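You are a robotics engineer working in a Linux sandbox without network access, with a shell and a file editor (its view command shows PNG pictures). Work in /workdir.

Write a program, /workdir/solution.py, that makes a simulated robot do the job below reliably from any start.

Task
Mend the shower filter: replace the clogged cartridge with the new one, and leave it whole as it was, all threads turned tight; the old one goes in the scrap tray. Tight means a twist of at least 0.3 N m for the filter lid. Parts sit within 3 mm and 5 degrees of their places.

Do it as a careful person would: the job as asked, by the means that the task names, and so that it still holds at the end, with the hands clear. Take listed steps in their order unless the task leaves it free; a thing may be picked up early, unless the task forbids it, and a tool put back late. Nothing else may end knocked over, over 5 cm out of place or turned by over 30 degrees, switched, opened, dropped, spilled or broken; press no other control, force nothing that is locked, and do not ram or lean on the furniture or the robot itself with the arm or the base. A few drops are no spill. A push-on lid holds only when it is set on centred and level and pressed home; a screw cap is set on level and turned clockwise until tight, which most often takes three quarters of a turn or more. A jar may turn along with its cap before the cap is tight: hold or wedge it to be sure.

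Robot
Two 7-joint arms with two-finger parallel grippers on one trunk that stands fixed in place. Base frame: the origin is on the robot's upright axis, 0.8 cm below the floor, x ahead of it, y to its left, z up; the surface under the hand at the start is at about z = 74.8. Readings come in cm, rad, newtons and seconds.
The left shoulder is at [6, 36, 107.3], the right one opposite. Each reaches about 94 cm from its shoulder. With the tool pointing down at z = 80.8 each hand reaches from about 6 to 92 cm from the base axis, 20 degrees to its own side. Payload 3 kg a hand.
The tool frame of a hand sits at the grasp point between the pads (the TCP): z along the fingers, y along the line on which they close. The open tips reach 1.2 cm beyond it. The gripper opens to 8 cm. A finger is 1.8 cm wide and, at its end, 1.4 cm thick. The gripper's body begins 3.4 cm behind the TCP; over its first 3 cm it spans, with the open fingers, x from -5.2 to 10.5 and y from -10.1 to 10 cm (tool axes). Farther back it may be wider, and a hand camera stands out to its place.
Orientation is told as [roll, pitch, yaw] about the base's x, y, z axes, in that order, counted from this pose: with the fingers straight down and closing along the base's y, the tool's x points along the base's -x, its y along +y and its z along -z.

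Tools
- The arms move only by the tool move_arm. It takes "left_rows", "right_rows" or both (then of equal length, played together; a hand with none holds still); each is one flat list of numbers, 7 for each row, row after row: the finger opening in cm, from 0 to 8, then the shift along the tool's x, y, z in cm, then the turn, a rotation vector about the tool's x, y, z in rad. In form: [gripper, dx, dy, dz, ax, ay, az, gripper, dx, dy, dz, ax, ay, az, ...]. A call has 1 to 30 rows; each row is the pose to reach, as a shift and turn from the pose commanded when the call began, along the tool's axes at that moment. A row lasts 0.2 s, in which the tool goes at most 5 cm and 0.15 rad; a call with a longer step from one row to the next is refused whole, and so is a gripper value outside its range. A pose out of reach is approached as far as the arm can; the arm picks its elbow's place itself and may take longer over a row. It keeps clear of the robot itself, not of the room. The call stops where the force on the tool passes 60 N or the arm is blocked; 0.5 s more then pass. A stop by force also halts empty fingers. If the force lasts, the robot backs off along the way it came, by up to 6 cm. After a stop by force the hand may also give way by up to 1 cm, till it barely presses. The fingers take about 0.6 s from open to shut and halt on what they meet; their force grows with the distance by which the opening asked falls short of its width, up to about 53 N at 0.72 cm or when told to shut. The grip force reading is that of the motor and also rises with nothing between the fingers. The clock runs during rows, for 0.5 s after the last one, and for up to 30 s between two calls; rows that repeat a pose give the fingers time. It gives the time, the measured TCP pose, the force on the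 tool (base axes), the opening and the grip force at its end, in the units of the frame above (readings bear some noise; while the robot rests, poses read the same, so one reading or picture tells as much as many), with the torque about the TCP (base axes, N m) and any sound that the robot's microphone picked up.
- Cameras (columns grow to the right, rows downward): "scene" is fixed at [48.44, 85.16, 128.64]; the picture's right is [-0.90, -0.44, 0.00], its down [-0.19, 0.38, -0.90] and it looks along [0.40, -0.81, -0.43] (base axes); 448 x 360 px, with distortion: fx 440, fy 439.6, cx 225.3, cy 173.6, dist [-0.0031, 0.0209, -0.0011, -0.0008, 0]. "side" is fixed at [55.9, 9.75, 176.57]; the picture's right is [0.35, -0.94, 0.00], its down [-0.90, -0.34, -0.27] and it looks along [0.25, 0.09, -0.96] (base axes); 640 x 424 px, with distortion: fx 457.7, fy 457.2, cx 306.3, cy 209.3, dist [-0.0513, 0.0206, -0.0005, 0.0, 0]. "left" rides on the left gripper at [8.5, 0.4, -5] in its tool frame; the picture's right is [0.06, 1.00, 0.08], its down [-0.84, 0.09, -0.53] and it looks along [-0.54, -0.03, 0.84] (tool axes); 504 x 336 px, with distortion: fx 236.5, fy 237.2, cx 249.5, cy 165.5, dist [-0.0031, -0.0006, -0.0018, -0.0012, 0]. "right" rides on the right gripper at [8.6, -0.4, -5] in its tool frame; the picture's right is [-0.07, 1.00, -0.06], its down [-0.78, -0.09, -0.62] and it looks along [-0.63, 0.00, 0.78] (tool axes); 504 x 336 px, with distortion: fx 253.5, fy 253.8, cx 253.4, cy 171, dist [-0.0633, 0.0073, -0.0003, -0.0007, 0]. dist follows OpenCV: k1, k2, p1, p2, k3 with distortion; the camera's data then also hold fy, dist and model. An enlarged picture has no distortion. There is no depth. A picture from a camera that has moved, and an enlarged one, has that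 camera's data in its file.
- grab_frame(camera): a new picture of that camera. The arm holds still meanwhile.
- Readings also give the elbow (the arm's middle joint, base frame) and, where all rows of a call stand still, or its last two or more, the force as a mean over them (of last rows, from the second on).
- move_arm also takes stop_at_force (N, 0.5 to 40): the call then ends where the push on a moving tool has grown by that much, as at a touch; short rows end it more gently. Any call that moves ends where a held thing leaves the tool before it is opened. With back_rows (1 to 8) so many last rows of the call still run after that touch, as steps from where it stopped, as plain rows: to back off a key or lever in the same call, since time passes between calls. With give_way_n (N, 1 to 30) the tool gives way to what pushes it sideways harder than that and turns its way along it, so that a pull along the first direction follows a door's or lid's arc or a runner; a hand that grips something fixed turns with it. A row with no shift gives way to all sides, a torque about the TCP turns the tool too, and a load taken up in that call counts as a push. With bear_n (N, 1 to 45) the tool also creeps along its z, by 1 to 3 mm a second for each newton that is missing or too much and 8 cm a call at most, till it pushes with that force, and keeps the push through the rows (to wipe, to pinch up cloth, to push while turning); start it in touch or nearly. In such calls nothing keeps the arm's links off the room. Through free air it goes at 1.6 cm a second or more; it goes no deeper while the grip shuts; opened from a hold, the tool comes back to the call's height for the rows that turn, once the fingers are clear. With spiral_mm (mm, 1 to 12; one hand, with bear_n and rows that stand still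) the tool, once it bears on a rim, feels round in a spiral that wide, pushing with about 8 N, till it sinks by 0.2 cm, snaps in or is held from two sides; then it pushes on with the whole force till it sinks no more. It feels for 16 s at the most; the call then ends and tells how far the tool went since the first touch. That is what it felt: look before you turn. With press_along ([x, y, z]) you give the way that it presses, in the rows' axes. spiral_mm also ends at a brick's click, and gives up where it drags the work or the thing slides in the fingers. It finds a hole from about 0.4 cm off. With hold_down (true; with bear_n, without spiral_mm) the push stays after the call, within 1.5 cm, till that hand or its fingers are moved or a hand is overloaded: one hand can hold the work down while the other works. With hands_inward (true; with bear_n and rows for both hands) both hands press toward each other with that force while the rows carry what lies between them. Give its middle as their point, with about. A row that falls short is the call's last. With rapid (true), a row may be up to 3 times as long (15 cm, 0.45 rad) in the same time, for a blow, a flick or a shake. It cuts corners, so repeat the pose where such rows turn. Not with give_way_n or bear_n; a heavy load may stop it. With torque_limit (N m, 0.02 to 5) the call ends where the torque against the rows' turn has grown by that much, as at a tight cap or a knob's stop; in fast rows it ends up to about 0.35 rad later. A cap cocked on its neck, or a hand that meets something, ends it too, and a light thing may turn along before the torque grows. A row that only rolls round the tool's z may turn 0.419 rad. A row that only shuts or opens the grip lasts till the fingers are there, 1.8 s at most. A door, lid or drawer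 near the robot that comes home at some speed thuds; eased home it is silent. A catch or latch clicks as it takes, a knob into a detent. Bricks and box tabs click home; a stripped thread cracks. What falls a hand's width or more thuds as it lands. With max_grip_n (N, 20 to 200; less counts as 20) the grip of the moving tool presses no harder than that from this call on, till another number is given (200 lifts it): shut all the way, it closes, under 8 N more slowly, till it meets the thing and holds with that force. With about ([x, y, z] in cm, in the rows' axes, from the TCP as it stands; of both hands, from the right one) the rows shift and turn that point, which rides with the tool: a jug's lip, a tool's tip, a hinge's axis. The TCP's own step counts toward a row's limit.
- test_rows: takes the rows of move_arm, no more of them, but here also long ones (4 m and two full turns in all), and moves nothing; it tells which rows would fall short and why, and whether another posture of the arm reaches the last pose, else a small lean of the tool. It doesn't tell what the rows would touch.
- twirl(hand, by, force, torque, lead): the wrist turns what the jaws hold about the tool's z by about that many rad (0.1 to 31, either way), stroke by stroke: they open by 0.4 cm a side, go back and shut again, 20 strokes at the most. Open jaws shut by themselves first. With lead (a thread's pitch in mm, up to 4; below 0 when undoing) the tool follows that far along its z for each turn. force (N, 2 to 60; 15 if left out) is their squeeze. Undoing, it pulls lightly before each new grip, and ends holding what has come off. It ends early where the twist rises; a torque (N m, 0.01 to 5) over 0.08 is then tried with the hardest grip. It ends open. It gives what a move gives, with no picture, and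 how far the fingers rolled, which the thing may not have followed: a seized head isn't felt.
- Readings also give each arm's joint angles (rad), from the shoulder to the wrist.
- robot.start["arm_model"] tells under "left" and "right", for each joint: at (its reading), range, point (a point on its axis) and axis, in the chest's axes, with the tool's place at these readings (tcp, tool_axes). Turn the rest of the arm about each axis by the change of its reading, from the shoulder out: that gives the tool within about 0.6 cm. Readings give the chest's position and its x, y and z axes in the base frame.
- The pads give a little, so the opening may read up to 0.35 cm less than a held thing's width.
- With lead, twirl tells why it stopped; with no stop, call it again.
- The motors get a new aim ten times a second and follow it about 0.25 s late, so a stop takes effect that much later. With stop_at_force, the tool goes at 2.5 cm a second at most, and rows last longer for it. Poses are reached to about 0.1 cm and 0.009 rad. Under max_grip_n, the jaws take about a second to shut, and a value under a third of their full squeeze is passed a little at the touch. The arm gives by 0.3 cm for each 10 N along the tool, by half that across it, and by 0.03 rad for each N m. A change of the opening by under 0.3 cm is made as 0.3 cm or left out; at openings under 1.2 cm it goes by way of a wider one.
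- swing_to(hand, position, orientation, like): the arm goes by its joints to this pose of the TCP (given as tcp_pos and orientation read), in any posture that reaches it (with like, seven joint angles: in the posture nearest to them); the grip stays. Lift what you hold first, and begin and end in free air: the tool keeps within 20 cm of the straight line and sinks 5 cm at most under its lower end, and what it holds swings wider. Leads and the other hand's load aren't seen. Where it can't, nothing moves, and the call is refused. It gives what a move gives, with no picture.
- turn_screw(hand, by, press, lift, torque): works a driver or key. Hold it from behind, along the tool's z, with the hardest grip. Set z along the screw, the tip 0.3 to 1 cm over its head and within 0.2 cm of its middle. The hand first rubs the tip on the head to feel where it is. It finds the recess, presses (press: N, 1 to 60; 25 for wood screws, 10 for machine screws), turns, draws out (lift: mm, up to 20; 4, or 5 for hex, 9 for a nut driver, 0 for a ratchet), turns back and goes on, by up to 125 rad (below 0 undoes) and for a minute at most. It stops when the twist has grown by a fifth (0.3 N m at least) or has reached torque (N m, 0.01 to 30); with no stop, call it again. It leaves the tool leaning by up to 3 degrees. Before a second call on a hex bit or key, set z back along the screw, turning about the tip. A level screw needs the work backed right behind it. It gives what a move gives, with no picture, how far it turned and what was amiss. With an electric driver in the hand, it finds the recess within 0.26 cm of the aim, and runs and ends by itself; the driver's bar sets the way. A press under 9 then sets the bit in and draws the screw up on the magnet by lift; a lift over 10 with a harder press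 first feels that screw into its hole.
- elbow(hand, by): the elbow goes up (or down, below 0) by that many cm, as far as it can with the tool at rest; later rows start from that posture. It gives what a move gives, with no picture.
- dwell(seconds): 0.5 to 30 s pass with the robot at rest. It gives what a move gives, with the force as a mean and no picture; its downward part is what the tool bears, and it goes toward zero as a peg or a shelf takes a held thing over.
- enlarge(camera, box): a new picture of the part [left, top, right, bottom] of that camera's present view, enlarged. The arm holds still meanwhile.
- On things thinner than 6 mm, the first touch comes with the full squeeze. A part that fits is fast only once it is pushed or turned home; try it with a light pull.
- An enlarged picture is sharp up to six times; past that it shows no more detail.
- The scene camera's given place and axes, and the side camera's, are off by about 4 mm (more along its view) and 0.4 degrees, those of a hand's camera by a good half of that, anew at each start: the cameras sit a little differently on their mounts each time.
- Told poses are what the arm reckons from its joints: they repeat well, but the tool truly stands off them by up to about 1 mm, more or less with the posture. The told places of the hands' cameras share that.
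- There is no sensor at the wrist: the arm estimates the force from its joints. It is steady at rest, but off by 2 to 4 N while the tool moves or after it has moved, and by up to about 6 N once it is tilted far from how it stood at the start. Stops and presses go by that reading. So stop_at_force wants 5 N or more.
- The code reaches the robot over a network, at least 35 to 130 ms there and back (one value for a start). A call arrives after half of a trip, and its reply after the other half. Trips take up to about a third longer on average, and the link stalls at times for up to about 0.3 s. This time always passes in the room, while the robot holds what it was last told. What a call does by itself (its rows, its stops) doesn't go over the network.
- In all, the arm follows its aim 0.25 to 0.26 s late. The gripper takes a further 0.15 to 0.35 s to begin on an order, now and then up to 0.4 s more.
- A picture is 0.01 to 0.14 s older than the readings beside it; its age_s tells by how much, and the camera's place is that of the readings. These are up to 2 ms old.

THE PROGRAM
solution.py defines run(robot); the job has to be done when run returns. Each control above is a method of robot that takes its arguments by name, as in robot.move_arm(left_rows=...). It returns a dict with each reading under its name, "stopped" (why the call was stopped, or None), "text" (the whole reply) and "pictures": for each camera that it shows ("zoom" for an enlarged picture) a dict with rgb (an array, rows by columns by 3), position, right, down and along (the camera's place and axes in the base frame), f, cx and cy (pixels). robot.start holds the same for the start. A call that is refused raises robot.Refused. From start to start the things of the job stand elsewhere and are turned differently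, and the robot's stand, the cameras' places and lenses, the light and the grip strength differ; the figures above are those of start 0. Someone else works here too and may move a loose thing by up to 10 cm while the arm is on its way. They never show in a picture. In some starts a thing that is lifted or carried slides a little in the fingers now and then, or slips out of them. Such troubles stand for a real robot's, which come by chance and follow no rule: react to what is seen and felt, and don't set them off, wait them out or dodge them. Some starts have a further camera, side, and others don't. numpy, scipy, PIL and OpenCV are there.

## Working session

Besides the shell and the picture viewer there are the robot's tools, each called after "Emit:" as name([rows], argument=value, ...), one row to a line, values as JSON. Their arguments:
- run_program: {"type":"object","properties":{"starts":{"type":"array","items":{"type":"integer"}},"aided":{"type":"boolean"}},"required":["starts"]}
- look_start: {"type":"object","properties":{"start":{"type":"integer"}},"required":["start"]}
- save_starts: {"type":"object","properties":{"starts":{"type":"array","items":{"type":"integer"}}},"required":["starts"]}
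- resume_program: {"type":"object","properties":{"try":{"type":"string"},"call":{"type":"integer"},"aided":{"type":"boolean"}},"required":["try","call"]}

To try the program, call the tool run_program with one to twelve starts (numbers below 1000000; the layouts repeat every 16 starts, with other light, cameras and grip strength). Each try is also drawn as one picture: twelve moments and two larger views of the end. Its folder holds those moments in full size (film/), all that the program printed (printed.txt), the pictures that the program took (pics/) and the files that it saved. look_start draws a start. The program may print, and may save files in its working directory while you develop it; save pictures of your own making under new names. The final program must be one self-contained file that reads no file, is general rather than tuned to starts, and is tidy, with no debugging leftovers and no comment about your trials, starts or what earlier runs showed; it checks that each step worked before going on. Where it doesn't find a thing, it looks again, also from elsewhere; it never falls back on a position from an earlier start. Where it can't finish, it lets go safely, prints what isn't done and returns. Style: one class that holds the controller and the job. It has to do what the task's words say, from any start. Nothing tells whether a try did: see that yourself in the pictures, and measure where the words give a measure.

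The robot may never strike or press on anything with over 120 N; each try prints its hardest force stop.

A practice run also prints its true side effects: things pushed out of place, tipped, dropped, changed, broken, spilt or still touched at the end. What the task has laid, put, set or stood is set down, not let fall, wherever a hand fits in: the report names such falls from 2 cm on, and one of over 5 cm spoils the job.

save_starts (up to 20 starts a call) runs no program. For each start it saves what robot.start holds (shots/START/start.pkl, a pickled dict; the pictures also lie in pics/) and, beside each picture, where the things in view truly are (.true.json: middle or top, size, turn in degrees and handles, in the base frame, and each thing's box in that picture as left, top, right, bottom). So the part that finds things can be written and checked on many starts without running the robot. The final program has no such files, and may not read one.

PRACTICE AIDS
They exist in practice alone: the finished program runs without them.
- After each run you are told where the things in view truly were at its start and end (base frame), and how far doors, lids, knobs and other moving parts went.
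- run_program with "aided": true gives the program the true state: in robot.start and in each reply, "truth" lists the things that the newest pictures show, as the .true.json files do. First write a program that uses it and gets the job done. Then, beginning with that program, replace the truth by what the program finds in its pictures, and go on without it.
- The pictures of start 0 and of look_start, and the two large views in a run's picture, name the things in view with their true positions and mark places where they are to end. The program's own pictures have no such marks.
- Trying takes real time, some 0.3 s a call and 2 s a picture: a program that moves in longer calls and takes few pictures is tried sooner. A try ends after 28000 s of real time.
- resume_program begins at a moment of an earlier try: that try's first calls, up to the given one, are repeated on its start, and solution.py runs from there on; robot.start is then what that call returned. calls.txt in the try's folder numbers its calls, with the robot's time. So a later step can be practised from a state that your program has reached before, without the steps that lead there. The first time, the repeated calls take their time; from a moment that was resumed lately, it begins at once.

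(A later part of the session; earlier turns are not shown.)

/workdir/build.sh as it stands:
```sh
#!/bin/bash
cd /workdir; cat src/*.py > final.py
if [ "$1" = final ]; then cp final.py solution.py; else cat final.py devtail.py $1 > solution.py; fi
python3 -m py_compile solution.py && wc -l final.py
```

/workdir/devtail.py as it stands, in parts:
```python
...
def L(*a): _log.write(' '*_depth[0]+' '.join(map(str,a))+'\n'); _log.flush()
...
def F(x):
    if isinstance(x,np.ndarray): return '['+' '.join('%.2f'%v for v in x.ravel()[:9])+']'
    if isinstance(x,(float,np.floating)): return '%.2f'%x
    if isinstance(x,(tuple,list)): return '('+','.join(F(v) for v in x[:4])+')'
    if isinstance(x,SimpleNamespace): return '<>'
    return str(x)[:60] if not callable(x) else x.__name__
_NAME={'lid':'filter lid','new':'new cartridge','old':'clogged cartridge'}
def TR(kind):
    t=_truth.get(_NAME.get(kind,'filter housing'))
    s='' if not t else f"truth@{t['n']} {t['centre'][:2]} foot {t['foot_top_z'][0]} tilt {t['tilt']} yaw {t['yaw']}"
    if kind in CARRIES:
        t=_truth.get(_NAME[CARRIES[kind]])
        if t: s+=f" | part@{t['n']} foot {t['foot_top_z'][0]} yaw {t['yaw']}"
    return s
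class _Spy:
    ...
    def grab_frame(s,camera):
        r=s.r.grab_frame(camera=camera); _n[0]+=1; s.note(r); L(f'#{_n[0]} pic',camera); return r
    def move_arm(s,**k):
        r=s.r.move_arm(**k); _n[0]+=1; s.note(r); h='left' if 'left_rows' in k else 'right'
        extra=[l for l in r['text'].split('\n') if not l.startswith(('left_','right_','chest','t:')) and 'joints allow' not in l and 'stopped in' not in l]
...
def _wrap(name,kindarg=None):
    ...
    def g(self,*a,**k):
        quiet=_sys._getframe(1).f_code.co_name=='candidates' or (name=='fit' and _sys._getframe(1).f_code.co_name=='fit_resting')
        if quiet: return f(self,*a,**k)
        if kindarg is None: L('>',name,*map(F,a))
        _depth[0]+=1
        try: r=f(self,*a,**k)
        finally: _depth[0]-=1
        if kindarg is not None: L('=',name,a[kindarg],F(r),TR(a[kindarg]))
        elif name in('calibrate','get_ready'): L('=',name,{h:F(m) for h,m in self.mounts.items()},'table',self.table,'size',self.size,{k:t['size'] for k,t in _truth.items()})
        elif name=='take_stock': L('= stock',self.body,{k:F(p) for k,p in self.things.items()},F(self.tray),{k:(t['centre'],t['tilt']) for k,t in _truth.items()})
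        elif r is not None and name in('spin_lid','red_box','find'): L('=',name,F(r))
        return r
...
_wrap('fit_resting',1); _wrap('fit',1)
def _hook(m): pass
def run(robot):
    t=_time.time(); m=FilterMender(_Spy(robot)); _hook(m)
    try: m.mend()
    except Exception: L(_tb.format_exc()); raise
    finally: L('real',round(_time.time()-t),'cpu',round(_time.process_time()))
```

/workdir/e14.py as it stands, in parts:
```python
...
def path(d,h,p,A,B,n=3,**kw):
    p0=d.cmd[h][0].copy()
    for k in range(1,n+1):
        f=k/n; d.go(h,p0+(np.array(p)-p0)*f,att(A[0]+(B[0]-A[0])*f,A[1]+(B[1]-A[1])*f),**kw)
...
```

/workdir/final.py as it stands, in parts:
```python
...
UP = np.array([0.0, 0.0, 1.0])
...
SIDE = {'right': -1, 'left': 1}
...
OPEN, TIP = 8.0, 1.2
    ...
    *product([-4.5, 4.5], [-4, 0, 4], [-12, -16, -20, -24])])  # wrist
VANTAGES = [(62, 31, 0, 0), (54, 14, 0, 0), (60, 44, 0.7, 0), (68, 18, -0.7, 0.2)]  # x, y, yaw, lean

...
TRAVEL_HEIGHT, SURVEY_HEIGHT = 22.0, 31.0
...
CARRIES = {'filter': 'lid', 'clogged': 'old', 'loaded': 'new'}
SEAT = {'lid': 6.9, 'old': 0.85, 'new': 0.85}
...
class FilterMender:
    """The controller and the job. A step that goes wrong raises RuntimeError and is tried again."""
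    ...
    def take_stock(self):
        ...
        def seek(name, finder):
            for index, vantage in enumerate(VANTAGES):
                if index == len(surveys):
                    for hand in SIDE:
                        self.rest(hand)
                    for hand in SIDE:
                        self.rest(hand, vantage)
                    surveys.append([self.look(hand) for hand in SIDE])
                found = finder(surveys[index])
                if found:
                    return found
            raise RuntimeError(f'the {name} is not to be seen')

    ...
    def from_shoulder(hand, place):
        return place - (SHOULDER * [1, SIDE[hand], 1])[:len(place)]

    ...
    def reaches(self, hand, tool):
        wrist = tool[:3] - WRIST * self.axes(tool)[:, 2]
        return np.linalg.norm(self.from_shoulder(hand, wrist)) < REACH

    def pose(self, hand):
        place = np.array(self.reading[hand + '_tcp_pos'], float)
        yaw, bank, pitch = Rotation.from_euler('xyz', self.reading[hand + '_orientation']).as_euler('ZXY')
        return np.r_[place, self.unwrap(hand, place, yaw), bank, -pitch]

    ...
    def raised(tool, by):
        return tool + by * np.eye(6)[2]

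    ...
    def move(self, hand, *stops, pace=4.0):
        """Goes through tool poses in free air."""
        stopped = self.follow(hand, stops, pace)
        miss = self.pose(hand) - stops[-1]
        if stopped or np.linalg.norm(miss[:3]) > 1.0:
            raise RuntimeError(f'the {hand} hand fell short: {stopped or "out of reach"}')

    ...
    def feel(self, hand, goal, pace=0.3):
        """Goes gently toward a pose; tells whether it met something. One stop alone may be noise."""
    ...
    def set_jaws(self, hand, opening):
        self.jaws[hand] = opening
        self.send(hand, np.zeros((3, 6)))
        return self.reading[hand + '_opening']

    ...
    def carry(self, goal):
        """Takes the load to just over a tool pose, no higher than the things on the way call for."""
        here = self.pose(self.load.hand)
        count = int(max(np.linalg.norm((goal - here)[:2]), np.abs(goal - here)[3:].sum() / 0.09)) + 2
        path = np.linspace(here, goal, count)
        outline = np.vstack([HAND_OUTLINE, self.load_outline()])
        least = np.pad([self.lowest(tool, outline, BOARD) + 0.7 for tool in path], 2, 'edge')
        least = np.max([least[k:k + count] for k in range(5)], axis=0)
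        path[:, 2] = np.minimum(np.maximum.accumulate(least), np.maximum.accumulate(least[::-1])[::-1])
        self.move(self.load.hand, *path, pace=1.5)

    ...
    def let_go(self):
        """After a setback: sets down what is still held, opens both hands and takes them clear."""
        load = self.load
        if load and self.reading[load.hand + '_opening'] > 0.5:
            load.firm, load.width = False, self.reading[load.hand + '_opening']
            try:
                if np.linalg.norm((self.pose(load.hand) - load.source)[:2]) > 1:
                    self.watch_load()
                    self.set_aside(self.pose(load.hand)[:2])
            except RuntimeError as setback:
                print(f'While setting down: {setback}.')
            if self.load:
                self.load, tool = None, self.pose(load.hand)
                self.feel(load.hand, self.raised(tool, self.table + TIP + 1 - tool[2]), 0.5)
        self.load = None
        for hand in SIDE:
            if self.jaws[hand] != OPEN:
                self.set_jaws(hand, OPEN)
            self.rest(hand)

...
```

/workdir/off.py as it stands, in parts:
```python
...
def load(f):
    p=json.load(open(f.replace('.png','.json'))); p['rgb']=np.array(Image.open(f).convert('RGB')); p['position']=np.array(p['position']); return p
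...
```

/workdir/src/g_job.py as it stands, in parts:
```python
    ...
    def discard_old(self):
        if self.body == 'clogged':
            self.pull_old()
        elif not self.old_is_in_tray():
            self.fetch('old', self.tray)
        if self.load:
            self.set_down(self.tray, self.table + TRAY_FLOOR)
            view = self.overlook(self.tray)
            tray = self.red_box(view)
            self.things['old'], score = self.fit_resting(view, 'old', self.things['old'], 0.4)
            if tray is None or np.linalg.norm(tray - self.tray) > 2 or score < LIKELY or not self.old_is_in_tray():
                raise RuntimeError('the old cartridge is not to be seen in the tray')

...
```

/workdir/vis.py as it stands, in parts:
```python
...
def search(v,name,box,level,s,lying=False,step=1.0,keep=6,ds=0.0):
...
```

View /workdir/v/a.png

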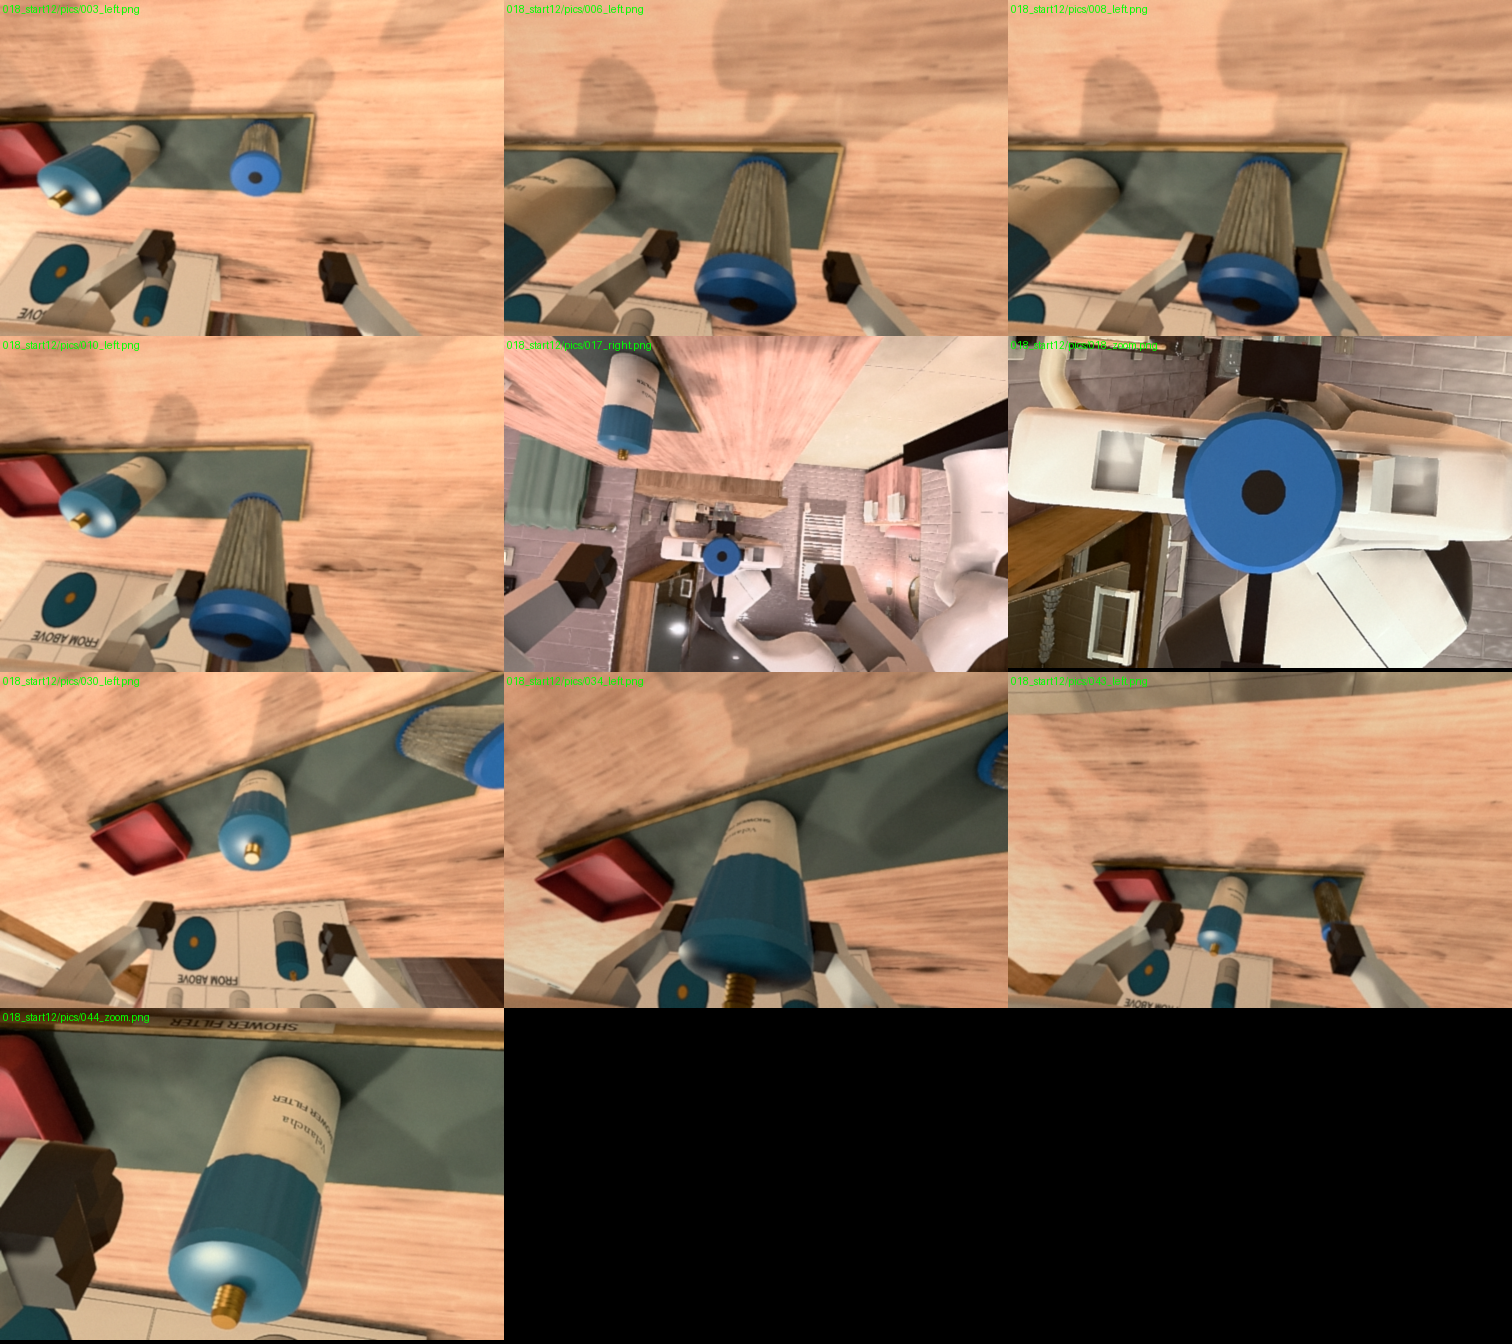

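```bash
cd /workdir && ls runs/019_start0/pics | head -8; ls runs/019_start0/pics | wc -l; head -12 runs/019_start0/calls.txt | cut -c1-100
python3 - <<'EOF'
import re
def sub(f,a,b):
    s=open(f).read(); assert s.count(a)==1,(f,a,s.count(a)); open(f,'w').write(s.replace(a,b))
open('ed.py','w').write('''def sub(f,a,b):
    import glob; f=glob.glob('/workdir/src/'+f+'*')[0] if len(f)==1 else f
    s=open(f).read(); assert s.count(a)==1,(f,a,s.count(a)); open(f,'w').write(s.replace(a,b))
def method(f,name,text):
    import glob,re; f=glob.glob('/workdir/src/'+f+'*')[0]; s=open(f).read()
    m=re.search(r'(    @staticmethod\\n)?    def '+name+r'\\(.*?(?=^    (def |@|# -)|^def |\\Z)',s,re.S|re.M); assert m,name
    open(f,'w').write(s[:m.start()]+(text.strip('\\n')+'\\n\\n' if text else '')+s[m.end():])
''')
from ed import *
sub('a',"VANTAGES = [(62, 31, 0, 0), (54, 14, 0, 0), (60, 44, 0.7, 0), (68, 18, -0.7, 0.2)]  # x, y, yaw, lean",
"REST = (62, 31, 0)  # x, y and yaw of the left hand; the right one mirrors it\nVANTAGES = [(59, 17, 0), (58, 42, 0.3), (70, 16, -0.4), (48, 24, 0.5)]")
method('d','hop','''
    def within_reach(self, hand, tool):
        """The same pose, drawn toward the shoulder if the arm would be stretched there."""
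        back = np.r_[self.from_shoulder(hand, tool[:2]) / 200, 0, 0, 0, 0]
        return next(tool - k * back for k in range(200) if self.reaches(hand, tool - k * back))

    def hop(self, hand, goal):
        here = self.pose(hand)
        if np.linalg.norm((goal - here) * [1, 1, 1, 10, 10, 10]) > 0.6:
            high = [self.raised(end, max(self.table + TRAVEL_HEIGHT - end[2], 0)) for end in (here, goal)]
            self.move(hand, *(self.within_reach(hand, tool) for tool in np.linspace(*high, 6)), goal)
''')
method('d','rest','''
    def rest(self, hand, vantage=REST):
        x, y, yaw = vantage
        self.hop(hand, np.array([x, y * SIDE[hand], self.table + SURVEY_HEIGHT, yaw * SIDE[hand], 0, 0]))
''')
sub('e',"        path = np.linspace(here, goal, count)\n","        path = np.linspace(here, goal, count)\n        if abs(goal[5] - here[5]) > 0.3:\n            path[1:-1] = [self.within_reach(self.load.hand, tool) for tool in path[1:-1]]\n")
sub('c',"        for hand in SIDE:\n            equations","        for hand in ('left', 'right'):\n            equations")
sub('c',"""                    for hand in SIDE:
                        self.rest(hand)
""","""                    if index:
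                        self.let_go()
""")
EOF
cat > oracle.py <<'EOF'

# ---- oracle: true poses stand in for the fits
def _true_pose(self,kind):
    t=_truth.get(_NAME.get(kind,'filter housing'))
    if t is None: return None
    p=np.r_[t['centre'][:2],t['foot_top_z'][0],UP,self.size,0]
    if kind in CARRIES and _NAME[CARRIES[kind]] in _truth:
        q=_truth[_NAME[CARRIES[kind]]]
        if q['n']>t['n']: p[:2]=q['centre'][:2]
        p[7]=(q['foot_top_z'][0]-p[2])/self.size-SEAT[CARRIES[kind]]
    return p
_fit0,_rest0=FilterMender.fit,FilterMender.fit_resting
def _ofit(f0):
    def g(self,view,kind,pose,*a,**k):
        if _sys._getframe(1).f_code.co_name in('candidates','fit_resting'): return f0.__closure__[0].cell_contents(self,view,kind,pose,*a,**k)
        p=_true_pose(self,kind); _data[-1]['fits'].append((kind,pose,p,_sys._getframe(1).f_code.co_name))
        L('= oracle',kind,F(p),TR(kind))
        return p,(0.9 if np.linalg.norm(p[:3]-pose[:3])<3 else 0.1)
    return g
FilterMender.fit,FilterMender.fit_resting=_ofit(_fit0),_ofit(_rest0)
ATTEMPTS=2
EOF
python3 - <<'EOF'
from ed import *
sub('devtail.py',"L(f'#{_n[0]} pic',camera); return r","""L(f'#{_n[0]} pic',camera)
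        p=dict(r['pictures'][camera]); p['rgb']=cv2.imencode('.png',np.asarray(p['rgb']))[1]; m=_M[0]
        _data.append(dict(n=_n[0],hand=camera,pic=p,truth=dict(_truth),tool=m.pose(camera),jaws=m.reading[camera+'_opening'],table=m.table,size=m.size,mount=m.mounts.get(camera),fits=[])); return r""")
sub('devtail.py',"_T=[0]","_M=[0]; _data=[]")
sub('devtail.py',"_hook(m)\n    try","_M[0]=m; _hook(m)\n    try")
sub('devtail.py',"    finally: L('real'","    finally: _pk.dump(_data[-110:],open('data.pkl','wb')); L('real'")
sub('devtail.py',"        if kindarg is not None: L('=',name,a[kindarg],F(r),TR(a[kindarg]))","        if kindarg is not None: L('=',name,a[kindarg],F(r),TR(a[kindarg])); _data[-1]['fits'].append((a[1],np.array(a[2]),r[0].copy(),_sys._getframe(1).f_code.co_name))")
EOF
./build.sh oracle.py
```

```text
000_left.json
000_left.png
000_right.json
000_right.png
000_scene.json
000_scene.png
000_side.json
000_side.png
286
1 2.1 s move_arm
2 3.7 s move_arm
3 3.8 s grab_frame
4 3.9 s grab_frame
5 8.3 s move_arm
6 8.4 s grab_frame
7 11.9 s move_arm
8 11.9 s grab_frame
9 13.8 s move_arm
10 16.5 s move_arm
11 16.6 s grab_frame
12 19.3 s move_arm
1053 final.py
```

Emit:
run_program(starts=[0], aided=true)

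```text
start 0: the program ran to its end; ended at 272 s after 128 calls; force stops 0; side effects: filter housing was pushed out of place; picture: runs/020_start0/film.png
truly, at the start (base frame, cm): new cartridge middle [74.9, 33.3, 80.8], turned -83.0 degrees; filter lid middle [78.9, 15.1, 86.1], turned -121.0 degrees; scrap tray top [82.0, -5.0, 76.4], turned 97.0 degrees; scrap tray middle [82.0, -5.0, 77.6], turned 97.0 degrees; filter housing middle [78.9, 15.1, 80.1], turned -74.0 degrees
truly, at the end (base frame, cm): new cartridge middle [74.9, 33.3, 80.8], turned -83.0 degrees; filter lid middle [63.4, -10.4, 77.7], turned -6.0 degrees; clogged cartridge middle [64.5, 0.2, 80.4], turned -23.0 degrees; scrap tray top [82.0, -5.0, 76.4], turned 97.0 degrees; shower filter kit board middle [81.0, 12.8, 75.4], turned -83.0 degrees; filter housing middle [64.5, 0.2, 78.9], turned -23.0 degrees; scrap tray middle [82.0, -5.0, 77.6], turned 97.0 degrees
[104] Setback: the right hand fell short: stopped in row 15 (right hand): the held thing left the tool; the commanded pose is now the measured one.
[105] While setting down: the lid is not to be seen in the hand.
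[127] Setback: the fingers met something over the filter.
[128] Not done: taking the lid off, putting the old cartridge in the tray, seating the new cartridge, screwing the lid tight, putting the filter back.
```

```bash
cd /workdir && cat > lg.sh <<'EOF'
#!/bin/bash
# lg.sh RUN from to : compact log between call numbers
awk -v a=$2 -v b=$3 '{if(match($0,/^ *#[0-9]+/)){s=substr($0,RSTART,RLENGTH); gsub(/[ #]/,"",s); n=s+0} if(n>=a&&n<=b)print}' /workdir/runs/$1*/log.txt | sed -E 's/stopped in row ([0-9]+) \([a-z]+ hand\): the (force|torque).*/STOP\1 \2/; s/, / /g; s/^ +//; s/ 0.00 0.00 1.00 / UP /' | cut -c1-${4:-150}
EOF
chmod +x lg.sh; ./lg.sh 020 45 110; tail -1 runs/020*/log.txt
```

```text
#45 t86.8 r n5 [64.34 0.06 91.17] [0.002 -0.002 2.555] F [-1.0 -0.4 0.6] tw -0.02 o 8.0 
#46 pic right
= oracle filter [64.40 0.00 74.80 UP 1.00 0.28] truth@46 [64.4 0.0] foot 74.8 tilt 0 yaw -74.0 | part@46 foot 82.0 yaw -121.0
= calibrate {'left': '[-0.00 0.00 -0.04]' 'right': '[-0.00 -0.00 -0.04]'} table 74.84 size 1.0033003300330035 {'new cartridge': [4.5 4.5 9.6] 'filter 
= get_ready {'left': '[-0.00 0.00 -0.04]' 'right': '[-0.00 -0.00 -0.04]'} table 74.84 size 1.0033003300330035 {'new cartridge': [4.5 4.5 9.6] 'filter 
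> open_filter
> loosen_lid
> hold_housing
#47 t92.3 r n24 [62.63 -22.71 103.47] [-0.002 -0.005 0.682] F [0.9 -0.3 -0.5] tw 0.00 o 8.0 
#48 t94.6 r n9 [62.0 -31.04 105.86] [0.002 0.0 -0.004] F [0.6 -0.1 -0.6] tw 0.03 o 8.0 
#49 t100.0 l n24 [63.65 15.92 99.95] [0.003 0.941 1.04] F [1.9 0.2 2.0] tw 0.05 o 8.0 
#50 t104.0 l n17 [64.37 7.92 79.8] [-0.024 1.431 1.543] F [-0.1 0.2 3.4] tw 0.03 o 8.0 
#51 pic left
= oracle filter [64.40 0.00 74.80 UP 1.00 0.28] truth@51 [64.4 0.0] foot 74.8 tilt 0 yaw -74.0 | part@51 foot 82.0 yaw -121.0
#52 t104.9 l n1 [64.36 5.49 79.8] [-0.002 1.432 1.571] F [0.5 -1.0 5.7] tw 0.01 o 8.0 
#53 t107.5 l n10 [64.43 0.47 79.74] [-0.004 1.432 1.571] F [0.9 -0.1 3.2] tw 0.03 o 8.0 
#54 t109.6 l n3 [64.44 0.48 79.75] [-0.005 1.431 1.569] F [1.0 0.2 3.1] tw 0.02 o 5.73 
#55 t115.0 r n24 [61.93 -7.07 97.42] [0.003 -0.841 1.028] F [0.9 -1.4 0.3] tw 0.17 o 8.0 
#56 t116.3 r n4 [62.13 -5.03 89.06] [-0.014 -0.923 1.138] F [1.8 1.0 -0.2] tw 0.08 o 8.0 
#57 t119.7 r n14 [64.25 -0.22 84.94] [0.01 -0.918 1.11] F [1.0 0.8 -0.2] tw 0.12 o 8.0 
#58 t121.9 r n3 [64.33 -0.19 84.98] [0.008 -0.918 1.108] F [3.4 -0.4 -0.5] tw 0.13 o 6.04 
#59 t125.7 r n16 [64.53 -0.2 85.0] [0.009 -0.916 2.018] F [4.5 -0.9 0.1] tw 0.14 o 6.04 
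#60 t127.2 r n3 [64.5 -0.22 84.93] [-0.005 -0.918 2.03] F [3.0 -0.1 -2.8] tw 0.11 o 8.0 
#61 t129.8 r n10 [64.35 -0.19 84.94] [0.007 -0.924 1.112] F [0.9 0.1 -0.2] tw 0.05 o 8.0 
#62 t131.9 r n3 [64.37 -0.19 85.05] [0.005 -0.923 1.114] F [2.9 1.3 -0.7] tw 0.08 o 6.01 
#63 t135.7 r n16 [64.53 -0.18 85.06] [0.008 -0.92 2.012] F [3.9 -1.6 1.5] tw 0.02 o 6.01 
#64 t138.1 r n3 [64.53 -0.19 85.07] [0.008 -0.92 2.012] F [2.4 0.1 -1.4] tw 0.07 o 8.0 
#65 t139.8 r n6 [67.15 -5.67 89.63] [-0.007 -0.92 2.023] F [3.4 1.1 -1.2] tw 0.08 o 8.0 
> leave_housing
#66 t141.4 l n3 [64.43 0.5 79.78] [-0.005 1.429 1.569] F [-0.6 -0.2 2.0] tw 0.08 o 8.0 
#67 t143.2 l n6 [64.52 8.03 80.89] [0.0 1.43 1.566] F [-1.2 -0.7 3.8] tw 0.09 o 8.0 
#68 t148.5 l n24 [62.89 23.36 102.75] [0.0 0.478 0.524] F [2.8 1.1 0.9] tw 0.18 o 8.0 
#69 t151.5 l n12 [61.95 30.96 105.86] [0.002 0.004 0.0] F [0.3 -1.2 -0.9] tw 0.26 o 8.0 
#70 t156.9 r n24 [65.72 -2.61 96.87] [-0.004 -0.412 0.333] F [1.2 -0.3 -0.5] tw 0.09 o 8.0 
#71 t161.5 r n20 [64.39 0.05 91.23] [0.002 0.0 -1.047] F [-0.3 0.1 0.4] tw 0.22 o 8.0 
#72 pic right
= oracle filter [64.50 0.00 74.80 UP 1.00 0.38] truth@72 [64.5 0.0] foot 74.8 tilt 0 yaw -74.0 | part@72 foot 82.1 yaw -18.0
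#73 t162.3 r n1 [64.52 -0.03 89.77] [-0.002 0.0 -1.048] F [-1.1 -0.8 0.4] tw 0.22 o 8.0 
#74 t164.9 r n10 [64.46 0.04 85.17] [-0.002 0.0 -1.048] F [-0.6 -0.7 1.6] tw 0.14 o 8.0 
#75 pic right
= oracle filter [64.50 0.00 74.80 UP 1.00 0.38] truth@75 [64.5 0.0] foot 74.8 tilt 0 yaw -74.0 | part@75 foot 82.1 yaw -18.0
#76 t166.6 r n3 [64.49 0.01 85.28] [0.0 0.0 -1.048] F [-0.2 -1.0 0.9] tw 0.11 o 6.04 
> spin_lid right 1 inf
#77 t167.5 r n2 [64.52 0.03 85.27] [-0.002 0.002 -1.048] F [-3.5 -2.9 12.6] tw 0.11 o 6.04 
#78 t172.1 r n20 [64.57 0.12 85.49] [-0.002 0.003 -2.527] F [0.2 0.3 9.9] tw 0.08 o 6.04 
#79 t173.1 r n2 [64.48 0.05 85.49] [0.0 0.003 -2.529] F [1.0 -0.8 2.6] tw 0.09 o 6.04 
#80 t174.6 r n3 [64.46 0.04 85.46] [0.0 0.002 -2.529] F [0.1 -0.5 0.6] tw 0.09 o 8.0 
#81 t178.0 r n13 [64.46 0.07 85.47] [0.004 0.002 -1.047] F [0.1 -0.8 -0.8] tw -0.06 o 8.0 
#82 t178.7 r n1 [64.49 -0.09 85.38] [-0.005 -0.003 -1.049] F [-0.2 -0.2 0.1] tw -0.02 o 8.0 
#83 t180.3 r n3 [64.51 -0.07 85.4] [-0.005 -0.003 -1.049] F [0.6 -0.5 -0.4] tw -0.04 o 6.04 
#84 t181.3 r n2 [64.52 -0.05 85.42] [-0.007 -0.004 -1.049] F [-3.3 -2.6 11.5] tw -0.04 o 6.04 
#85 t186.0 r n20 [64.69 0.04 85.67] [-0.002 0.002 -2.532] F [0.6 -0.4 9.5] tw 0.05 o 6.04 
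#86 t186.9 r n2 [64.57 -0.02 85.65] [-0.004 0.0 -2.534] F [0.3 -0.3 0.3] tw 0.08 o 6.04 
#87 t188.5 r n3 [64.52 0.02 85.66] [0.005 -0.002 -2.534] F [0.0 -0.3 -0.8] tw 0.09 o 8.0 
#88 t191.5 r n12 [64.51 -0.09 85.67] [-0.005 -0.002 -1.056] F [-1.0 -0.4 -0.4] tw 0.13 o 8.0 
#89 t192.3 r n1 [64.43 0.0 85.7] [-0.005 -0.003 -1.042] F [-0.5 -0.3 -0.2] tw 0.11 o 8.0 
#90 t194.0 r n3 [64.52 0.11 85.7] [0.0 -0.003 -1.042] F [1.1 -1.1 0.5] tw 0.04 o 6.08 
#91 t195.0 r n2 [64.52 0.11 85.69] [0.0 -0.003 -1.042] F [0.1 -1.9 10.4] tw 0.03 o 6.08 
#92 t199.6 r n20 [64.54 0.23 85.85] [-0.004 0.0 -2.529] F [-0.7 1.9 7.5] tw -0.01 o 6.08 
#93 t200.6 r n2 [64.49 0.12 85.84] [-0.002 0.0 -2.53] F [0.4 0.8 0.7] tw 0.02 o 6.08 
#94 t202.2 r n3 [64.49 0.12 85.84] [-0.002 0.0 -2.53] F [0.0 -0.1 0.5] tw 0.02 o 8.0 
#95 t205.3 r n13 [64.51 -0.02 85.82] [0.003 0.002 -1.049] F [0.5 -0.3 -0.9] tw 0.00 o 8.0 
#96 t206.1 r n1 [64.43 0.12 85.83] [-0.005 0.002 -1.046] F [-0.6 -0.3 -0.4] tw 0.01 o 8.0 
#97 t207.8 r n3 [64.45 0.12 85.82] [-0.005 0.002 -1.046] F [-0.7 -0.1 -0.4] tw 0.01 o 6.08 
#98 t208.8 r n2 [64.53 0.18 85.84] [0.0 0.003 -1.046] F [-2.2 -1.1 9.2] tw 0.01 o 6.08 
#99 t213.4 r n20 [64.54 0.17 85.82] [0.003 0.002 -2.534] F [0.5 -2.0 5.1] tw -0.01 o 6.08 
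#100 t214.2 r n1 [64.47 0.16 85.85] [0.002 -0.003 -2.534] F [1.6 -0.5 0.4] tw 0.05 o 6.08 
= spin_lid 0.61
#101 pic right
= oracle filter [64.50 0.20 74.80 UP 1.00 0.97] truth@101 [64.5 0.2] foot 74.8 tilt 0 yaw -23.0 | part@101 foot 82.7 yaw 1.0
> lift
#102 t215.6 r n4 [64.45 0.12 89.41] [0.0 -0.004 -2.527] F [0.1 -1.0 -1.6] tw 0.07 o 6.08 
#103 pic right
= oracle lid [64.50 0.20 86.30 UP 1.00 0.00] truth@103 [64.5 0.2] foot 86.3 tilt 0 yaw 2.0
= oracle lid [64.50 0.20 86.30 UP 1.00 0.00] truth@103 [64.5 0.2] foot 86.3 tilt 0 yaw 2.0
= oracle flank [64.50 0.20 74.80 UP 1.00 0.00] truth@103 [64.5 0.2] foot 74.8 tilt 0 yaw -23.0
= oracle flank [64.50 0.20 74.80 UP 1.00 0.00] truth@103 [64.5 0.2] foot 74.8 tilt 0 yaw -23.0
> set_down [62.90 -20.00] 74.84
#104 t219.2 r n24 [63.63 -10.09 84.5] [0.0 -0.005 -2.67] F [0.1 -0.7 0.3] tw 0.15 o 4.95 stopped in row 15 (right hand): the held thing left the tool;
PRINT Setback: the right hand fell short: stopped in row 15 (right hand): the held thing left the tool; the commanded pose is now the measured one.
> let_go
#105 pic right
= oracle lid [63.40 -10.40 74.80 UP 1.00 0.00] truth@105 [63.4 -10.4] foot 74.8 tilt 0 yaw -6.0
= oracle lid [63.40 -10.40 74.80 UP 1.00 0.00] truth@105 [63.4 -10.4] foot 74.8 tilt 0 yaw -6.0
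PRINT While setting down: the lid is not to be seen in the hand.
#106 t221.3 r n15 [63.59 -10.14 81.85] [0.0 -0.007 -2.67] F [0.1 -1.0 1.5] tw 0.10 o 0.0 STOP7 force
#107 t222.5 r n24 [63.6 -10.12 81.88] [0.0 -0.005 -2.67] F [0.4 -0.1 0.7] tw 0.02 o 0.0 STOP3 force
#108 t224.4 r n3 [63.61 -10.13 81.81] [0.0 -0.007 -2.67] F [-0.6 -0.5 -0.3] tw 0.08 o 7.96 
#109 t229.8 r n24 [62.79 -20.58 101.3] [-0.005 -0.003 1.803] F [0.3 -0.1 -0.8] tw 0.05 o 7.96 
#110 t234.7 r n21 [62.04 -31.0 105.9] [0.004 0.002 0.005] F [1.9 1.3 -0.4] tw -0.04 o 7.96 
> take_stock
real 259 cpu 13
```

```bash
cd /workdir && python3 - <<'EOF'
from ed import *
sub('e',"        if load and self.reading[load.hand + '_opening'] > 0.5:\n            load.firm, load.width = False, self.reading[load.hand + '_opening']\n",
"        if load and self.set_jaws(load.hand, 0) > 0.5:\n            self.load, load.firm, load.width = load, False, self.reading[load.hand + '_opening']\n")
sub('e',"takes them clear.\"\"\"\n        load = self.load\n","takes them clear.\"\"\"\n        load, self.load = self.load, None\n")
sub('e',"""            if self.load:
                self.load, tool = None, self.pose(load.hand)
                self.feel(load.hand, self.raised(tool, self.table + TIP + 1 - tool[2]), 0.5)
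        self.load = None
""","""            self.load, tool = None, self.pose(load.hand)
            if self.jaws[load.hand] == 0 and self.set_jaws(load.hand, 0) > 0.5:
                self.feel(load.hand, self.raised(tool, self.table + TIP + 1 - tool[2]), 0.5)
""")
sub('oracle.py',"        if q['n']>t['n']: p[:2]=q['centre'][:2]\n        p[7]=(q['foot_top_z'][0]-p[2])/self.size-SEAT[CARRIES[kind]]\n",
"        p[7]=(q['foot_top_z'][0]-p[2])/self.size-SEAT[CARRIES[kind]]+100*(np.linalg.norm(p[:2]-q['centre'][:2])>2)\n")
sub('oracle.py',"<3 else 0.1)","<3 and -1<p[7]<4 else 0.1)-0.05*(kind=='housing')-0.02*(kind!='filter')")
sub('oracle.py',"ATTEMPTS=2","ATTEMPTS=3")
EOF
./build.sh oracle.py
```

```text
1052 final.py
```

Emit:
run_program(starts=[1,3,4,8], aided=true)

```text
start 1: the program ran to its end; ended at 632 s after 289 calls; force stops 0; side effects: none; picture: runs/021_start1/film.png
truly, at the start (base frame, cm): new cartridge middle [77.6, 34.0, 80.0], turned 126.0 degrees; filter lid middle [80.3, 11.2, 85.1], turned 141.0 degrees; scrap tray top [82.5, -8.2, 75.7], turned 93.0 degrees; scrap tray middle [82.5, -8.2, 76.8], turned 93.0 degrees; filter housing middle [80.3, 11.2, 79.3], turned -101.0 degrees; shower filter kit board middle [82.5, 10.3, 74.8], turned -87.0 degrees
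truly, at the end (base frame, cm): new cartridge middle [80.3, 11.3, 80.8], turned 83.0 degrees; filter lid middle [80.3, 11.2, 84.9], turned -149.0 degrees; clogged cartridge middle [82.2, -8.0, 80.4], turned 20.0 degrees; scrap tray top [82.5, -8.2, 75.7], turned 93.0 degrees; filter housing middle [80.3, 11.2, 79.3], turned -5.0 degrees; shower filter kit board middle [82.5, 10.3, 74.8], turned -87.0 degrees; scrap tray middle [82.5, -8.2, 76.8], turned 93.0 degrees
[289] The filter is mended.

start 3: the program ran to its end; ended at 824 s after 435 calls; force stops 0; side effects: none; picture: runs/021_start3/film.png
truly, at the start (base frame, cm): new cartridge middle [77.5, 32.2, 79.8], turned -42.0 degrees; filter lid middle [80.3, 14.0, 84.2], turned -85.0 degrees; scrap tray top [84.3, -2.3, 75.9], turned 97.0 degrees; scrap tray middle [84.3, -2.3, 76.9], turned 97.0 degrees; filter housing middle [80.3, 14.0, 79.1], turned -85.0 degrees
truly, at the end (base frame, cm): new cartridge middle [80.4, 13.9, 80.5], turned -64.0 degrees; filter lid middle [80.3, 14.0, 84.2], turned -178.0 degrees; clogged cartridge middle [84.3, -2.3, 80.1], turned -83.0 degrees; scrap tray top [84.3, -2.3, 75.9], turned 97.0 degrees; filter housing middle [80.3, 14.0, 79.1], turned -73.0 degrees; shower filter kit board middle [82.7, 13.7, 74.9], turned -84.0 degrees
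[205] Setback: the new does not go on the housing.
[213] While setting down: something is in the way under the new.
[313] Setback: the lid does not go on the housing.
[435] The filter is mended.

start 4: the program ran to its end; ended at 336 s after 165 calls; force stops 0; side effects: filter housing was pushed out of place; picture: runs/021_start4/film.png
truly, at the start (base frame, cm): new cartridge middle [75.3, 31.4, 80.3], turned -102.0 degrees; filter lid middle [80.3, 11.8, 85.5], turned 15.0 degrees; scrap tray top [83.8, -3.6, 75.9], turned 97.0 degrees; scrap tray middle [83.8, -3.6, 77.0], turned 97.0 degrees; filter housing middle [80.3, 11.8, 79.6], turned -76.0 degrees; shower filter kit board middle [81.3, 14.1, 75.0], turned -83.0 degrees
truly, at the end (base frame, cm): new cartridge middle [75.3, 31.4, 80.3], turned -102.0 degrees; filter lid middle [61.9, -14.7, 77.2], turned -40.0 degrees; clogged cartridge middle [66.5, 0.0, 80.1], turned 7.0 degrees; scrap tray top [83.8, -3.6, 75.9], turned 97.0 degrees; shower filter kit board middle [81.3, 14.1, 75.0], turned -83.0 degrees; filter housing middle [66.5, 0.0, 78.5], turned 7.0 degrees
[112] Setback: the right hand fell short: stopped in row 9 (right hand): the held thing left the tool; the commanded pose is now the measured one.
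[139] Setback: the fingers met something over the lid.
[164] Setback: the fingers met something over the lid.
[165] Not done: taking the lid off, putting the old cartridge in the tray, seating the new cartridge, screwing the lid tight, putting the filter back.

start 8: the program ran to its end; ended at 720 s after 363 calls; force stops 0; side effects: none; picture: runs/021_start8/film.png
truly, at the start (base frame, cm): new cartridge middle [81.4, 13.1, 78.9], turned 65.0 degrees; filter lid middle [80.6, -5.6, 83.4], turned -91.0 degrees; scrap tray top [82.7, -21.6, 74.9], turned 85.0 degrees
truly, at the end (base frame, cm): new cartridge middle [80.7, -5.6, 79.6], turned 44.0 degrees; filter lid middle [80.6, -5.6, 83.4], turned 132.0 degrees; clogged cartridge middle [82.0, -21.5, 79.2], turned -62.0 degrees; scrap tray top [82.8, -21.6, 74.9], turned 85.0 degrees; scrap tray middle [82.8, -21.6, 76.0], turned 85.0 degrees; filter housing middle [80.6, -5.6, 78.2], turned -80.0 degrees
[200] Setback: the new does not go on the housing.
[208] While setting down: something is in the way under the new.
[363] The filter is mended.
```

```bash
cd /workdir; tail -qn1 runs/021*/log.txt
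```

```text
real 640 cpu 8
real 847 cpu 30
real 302 cpu 29
real 711 cpu 20
```

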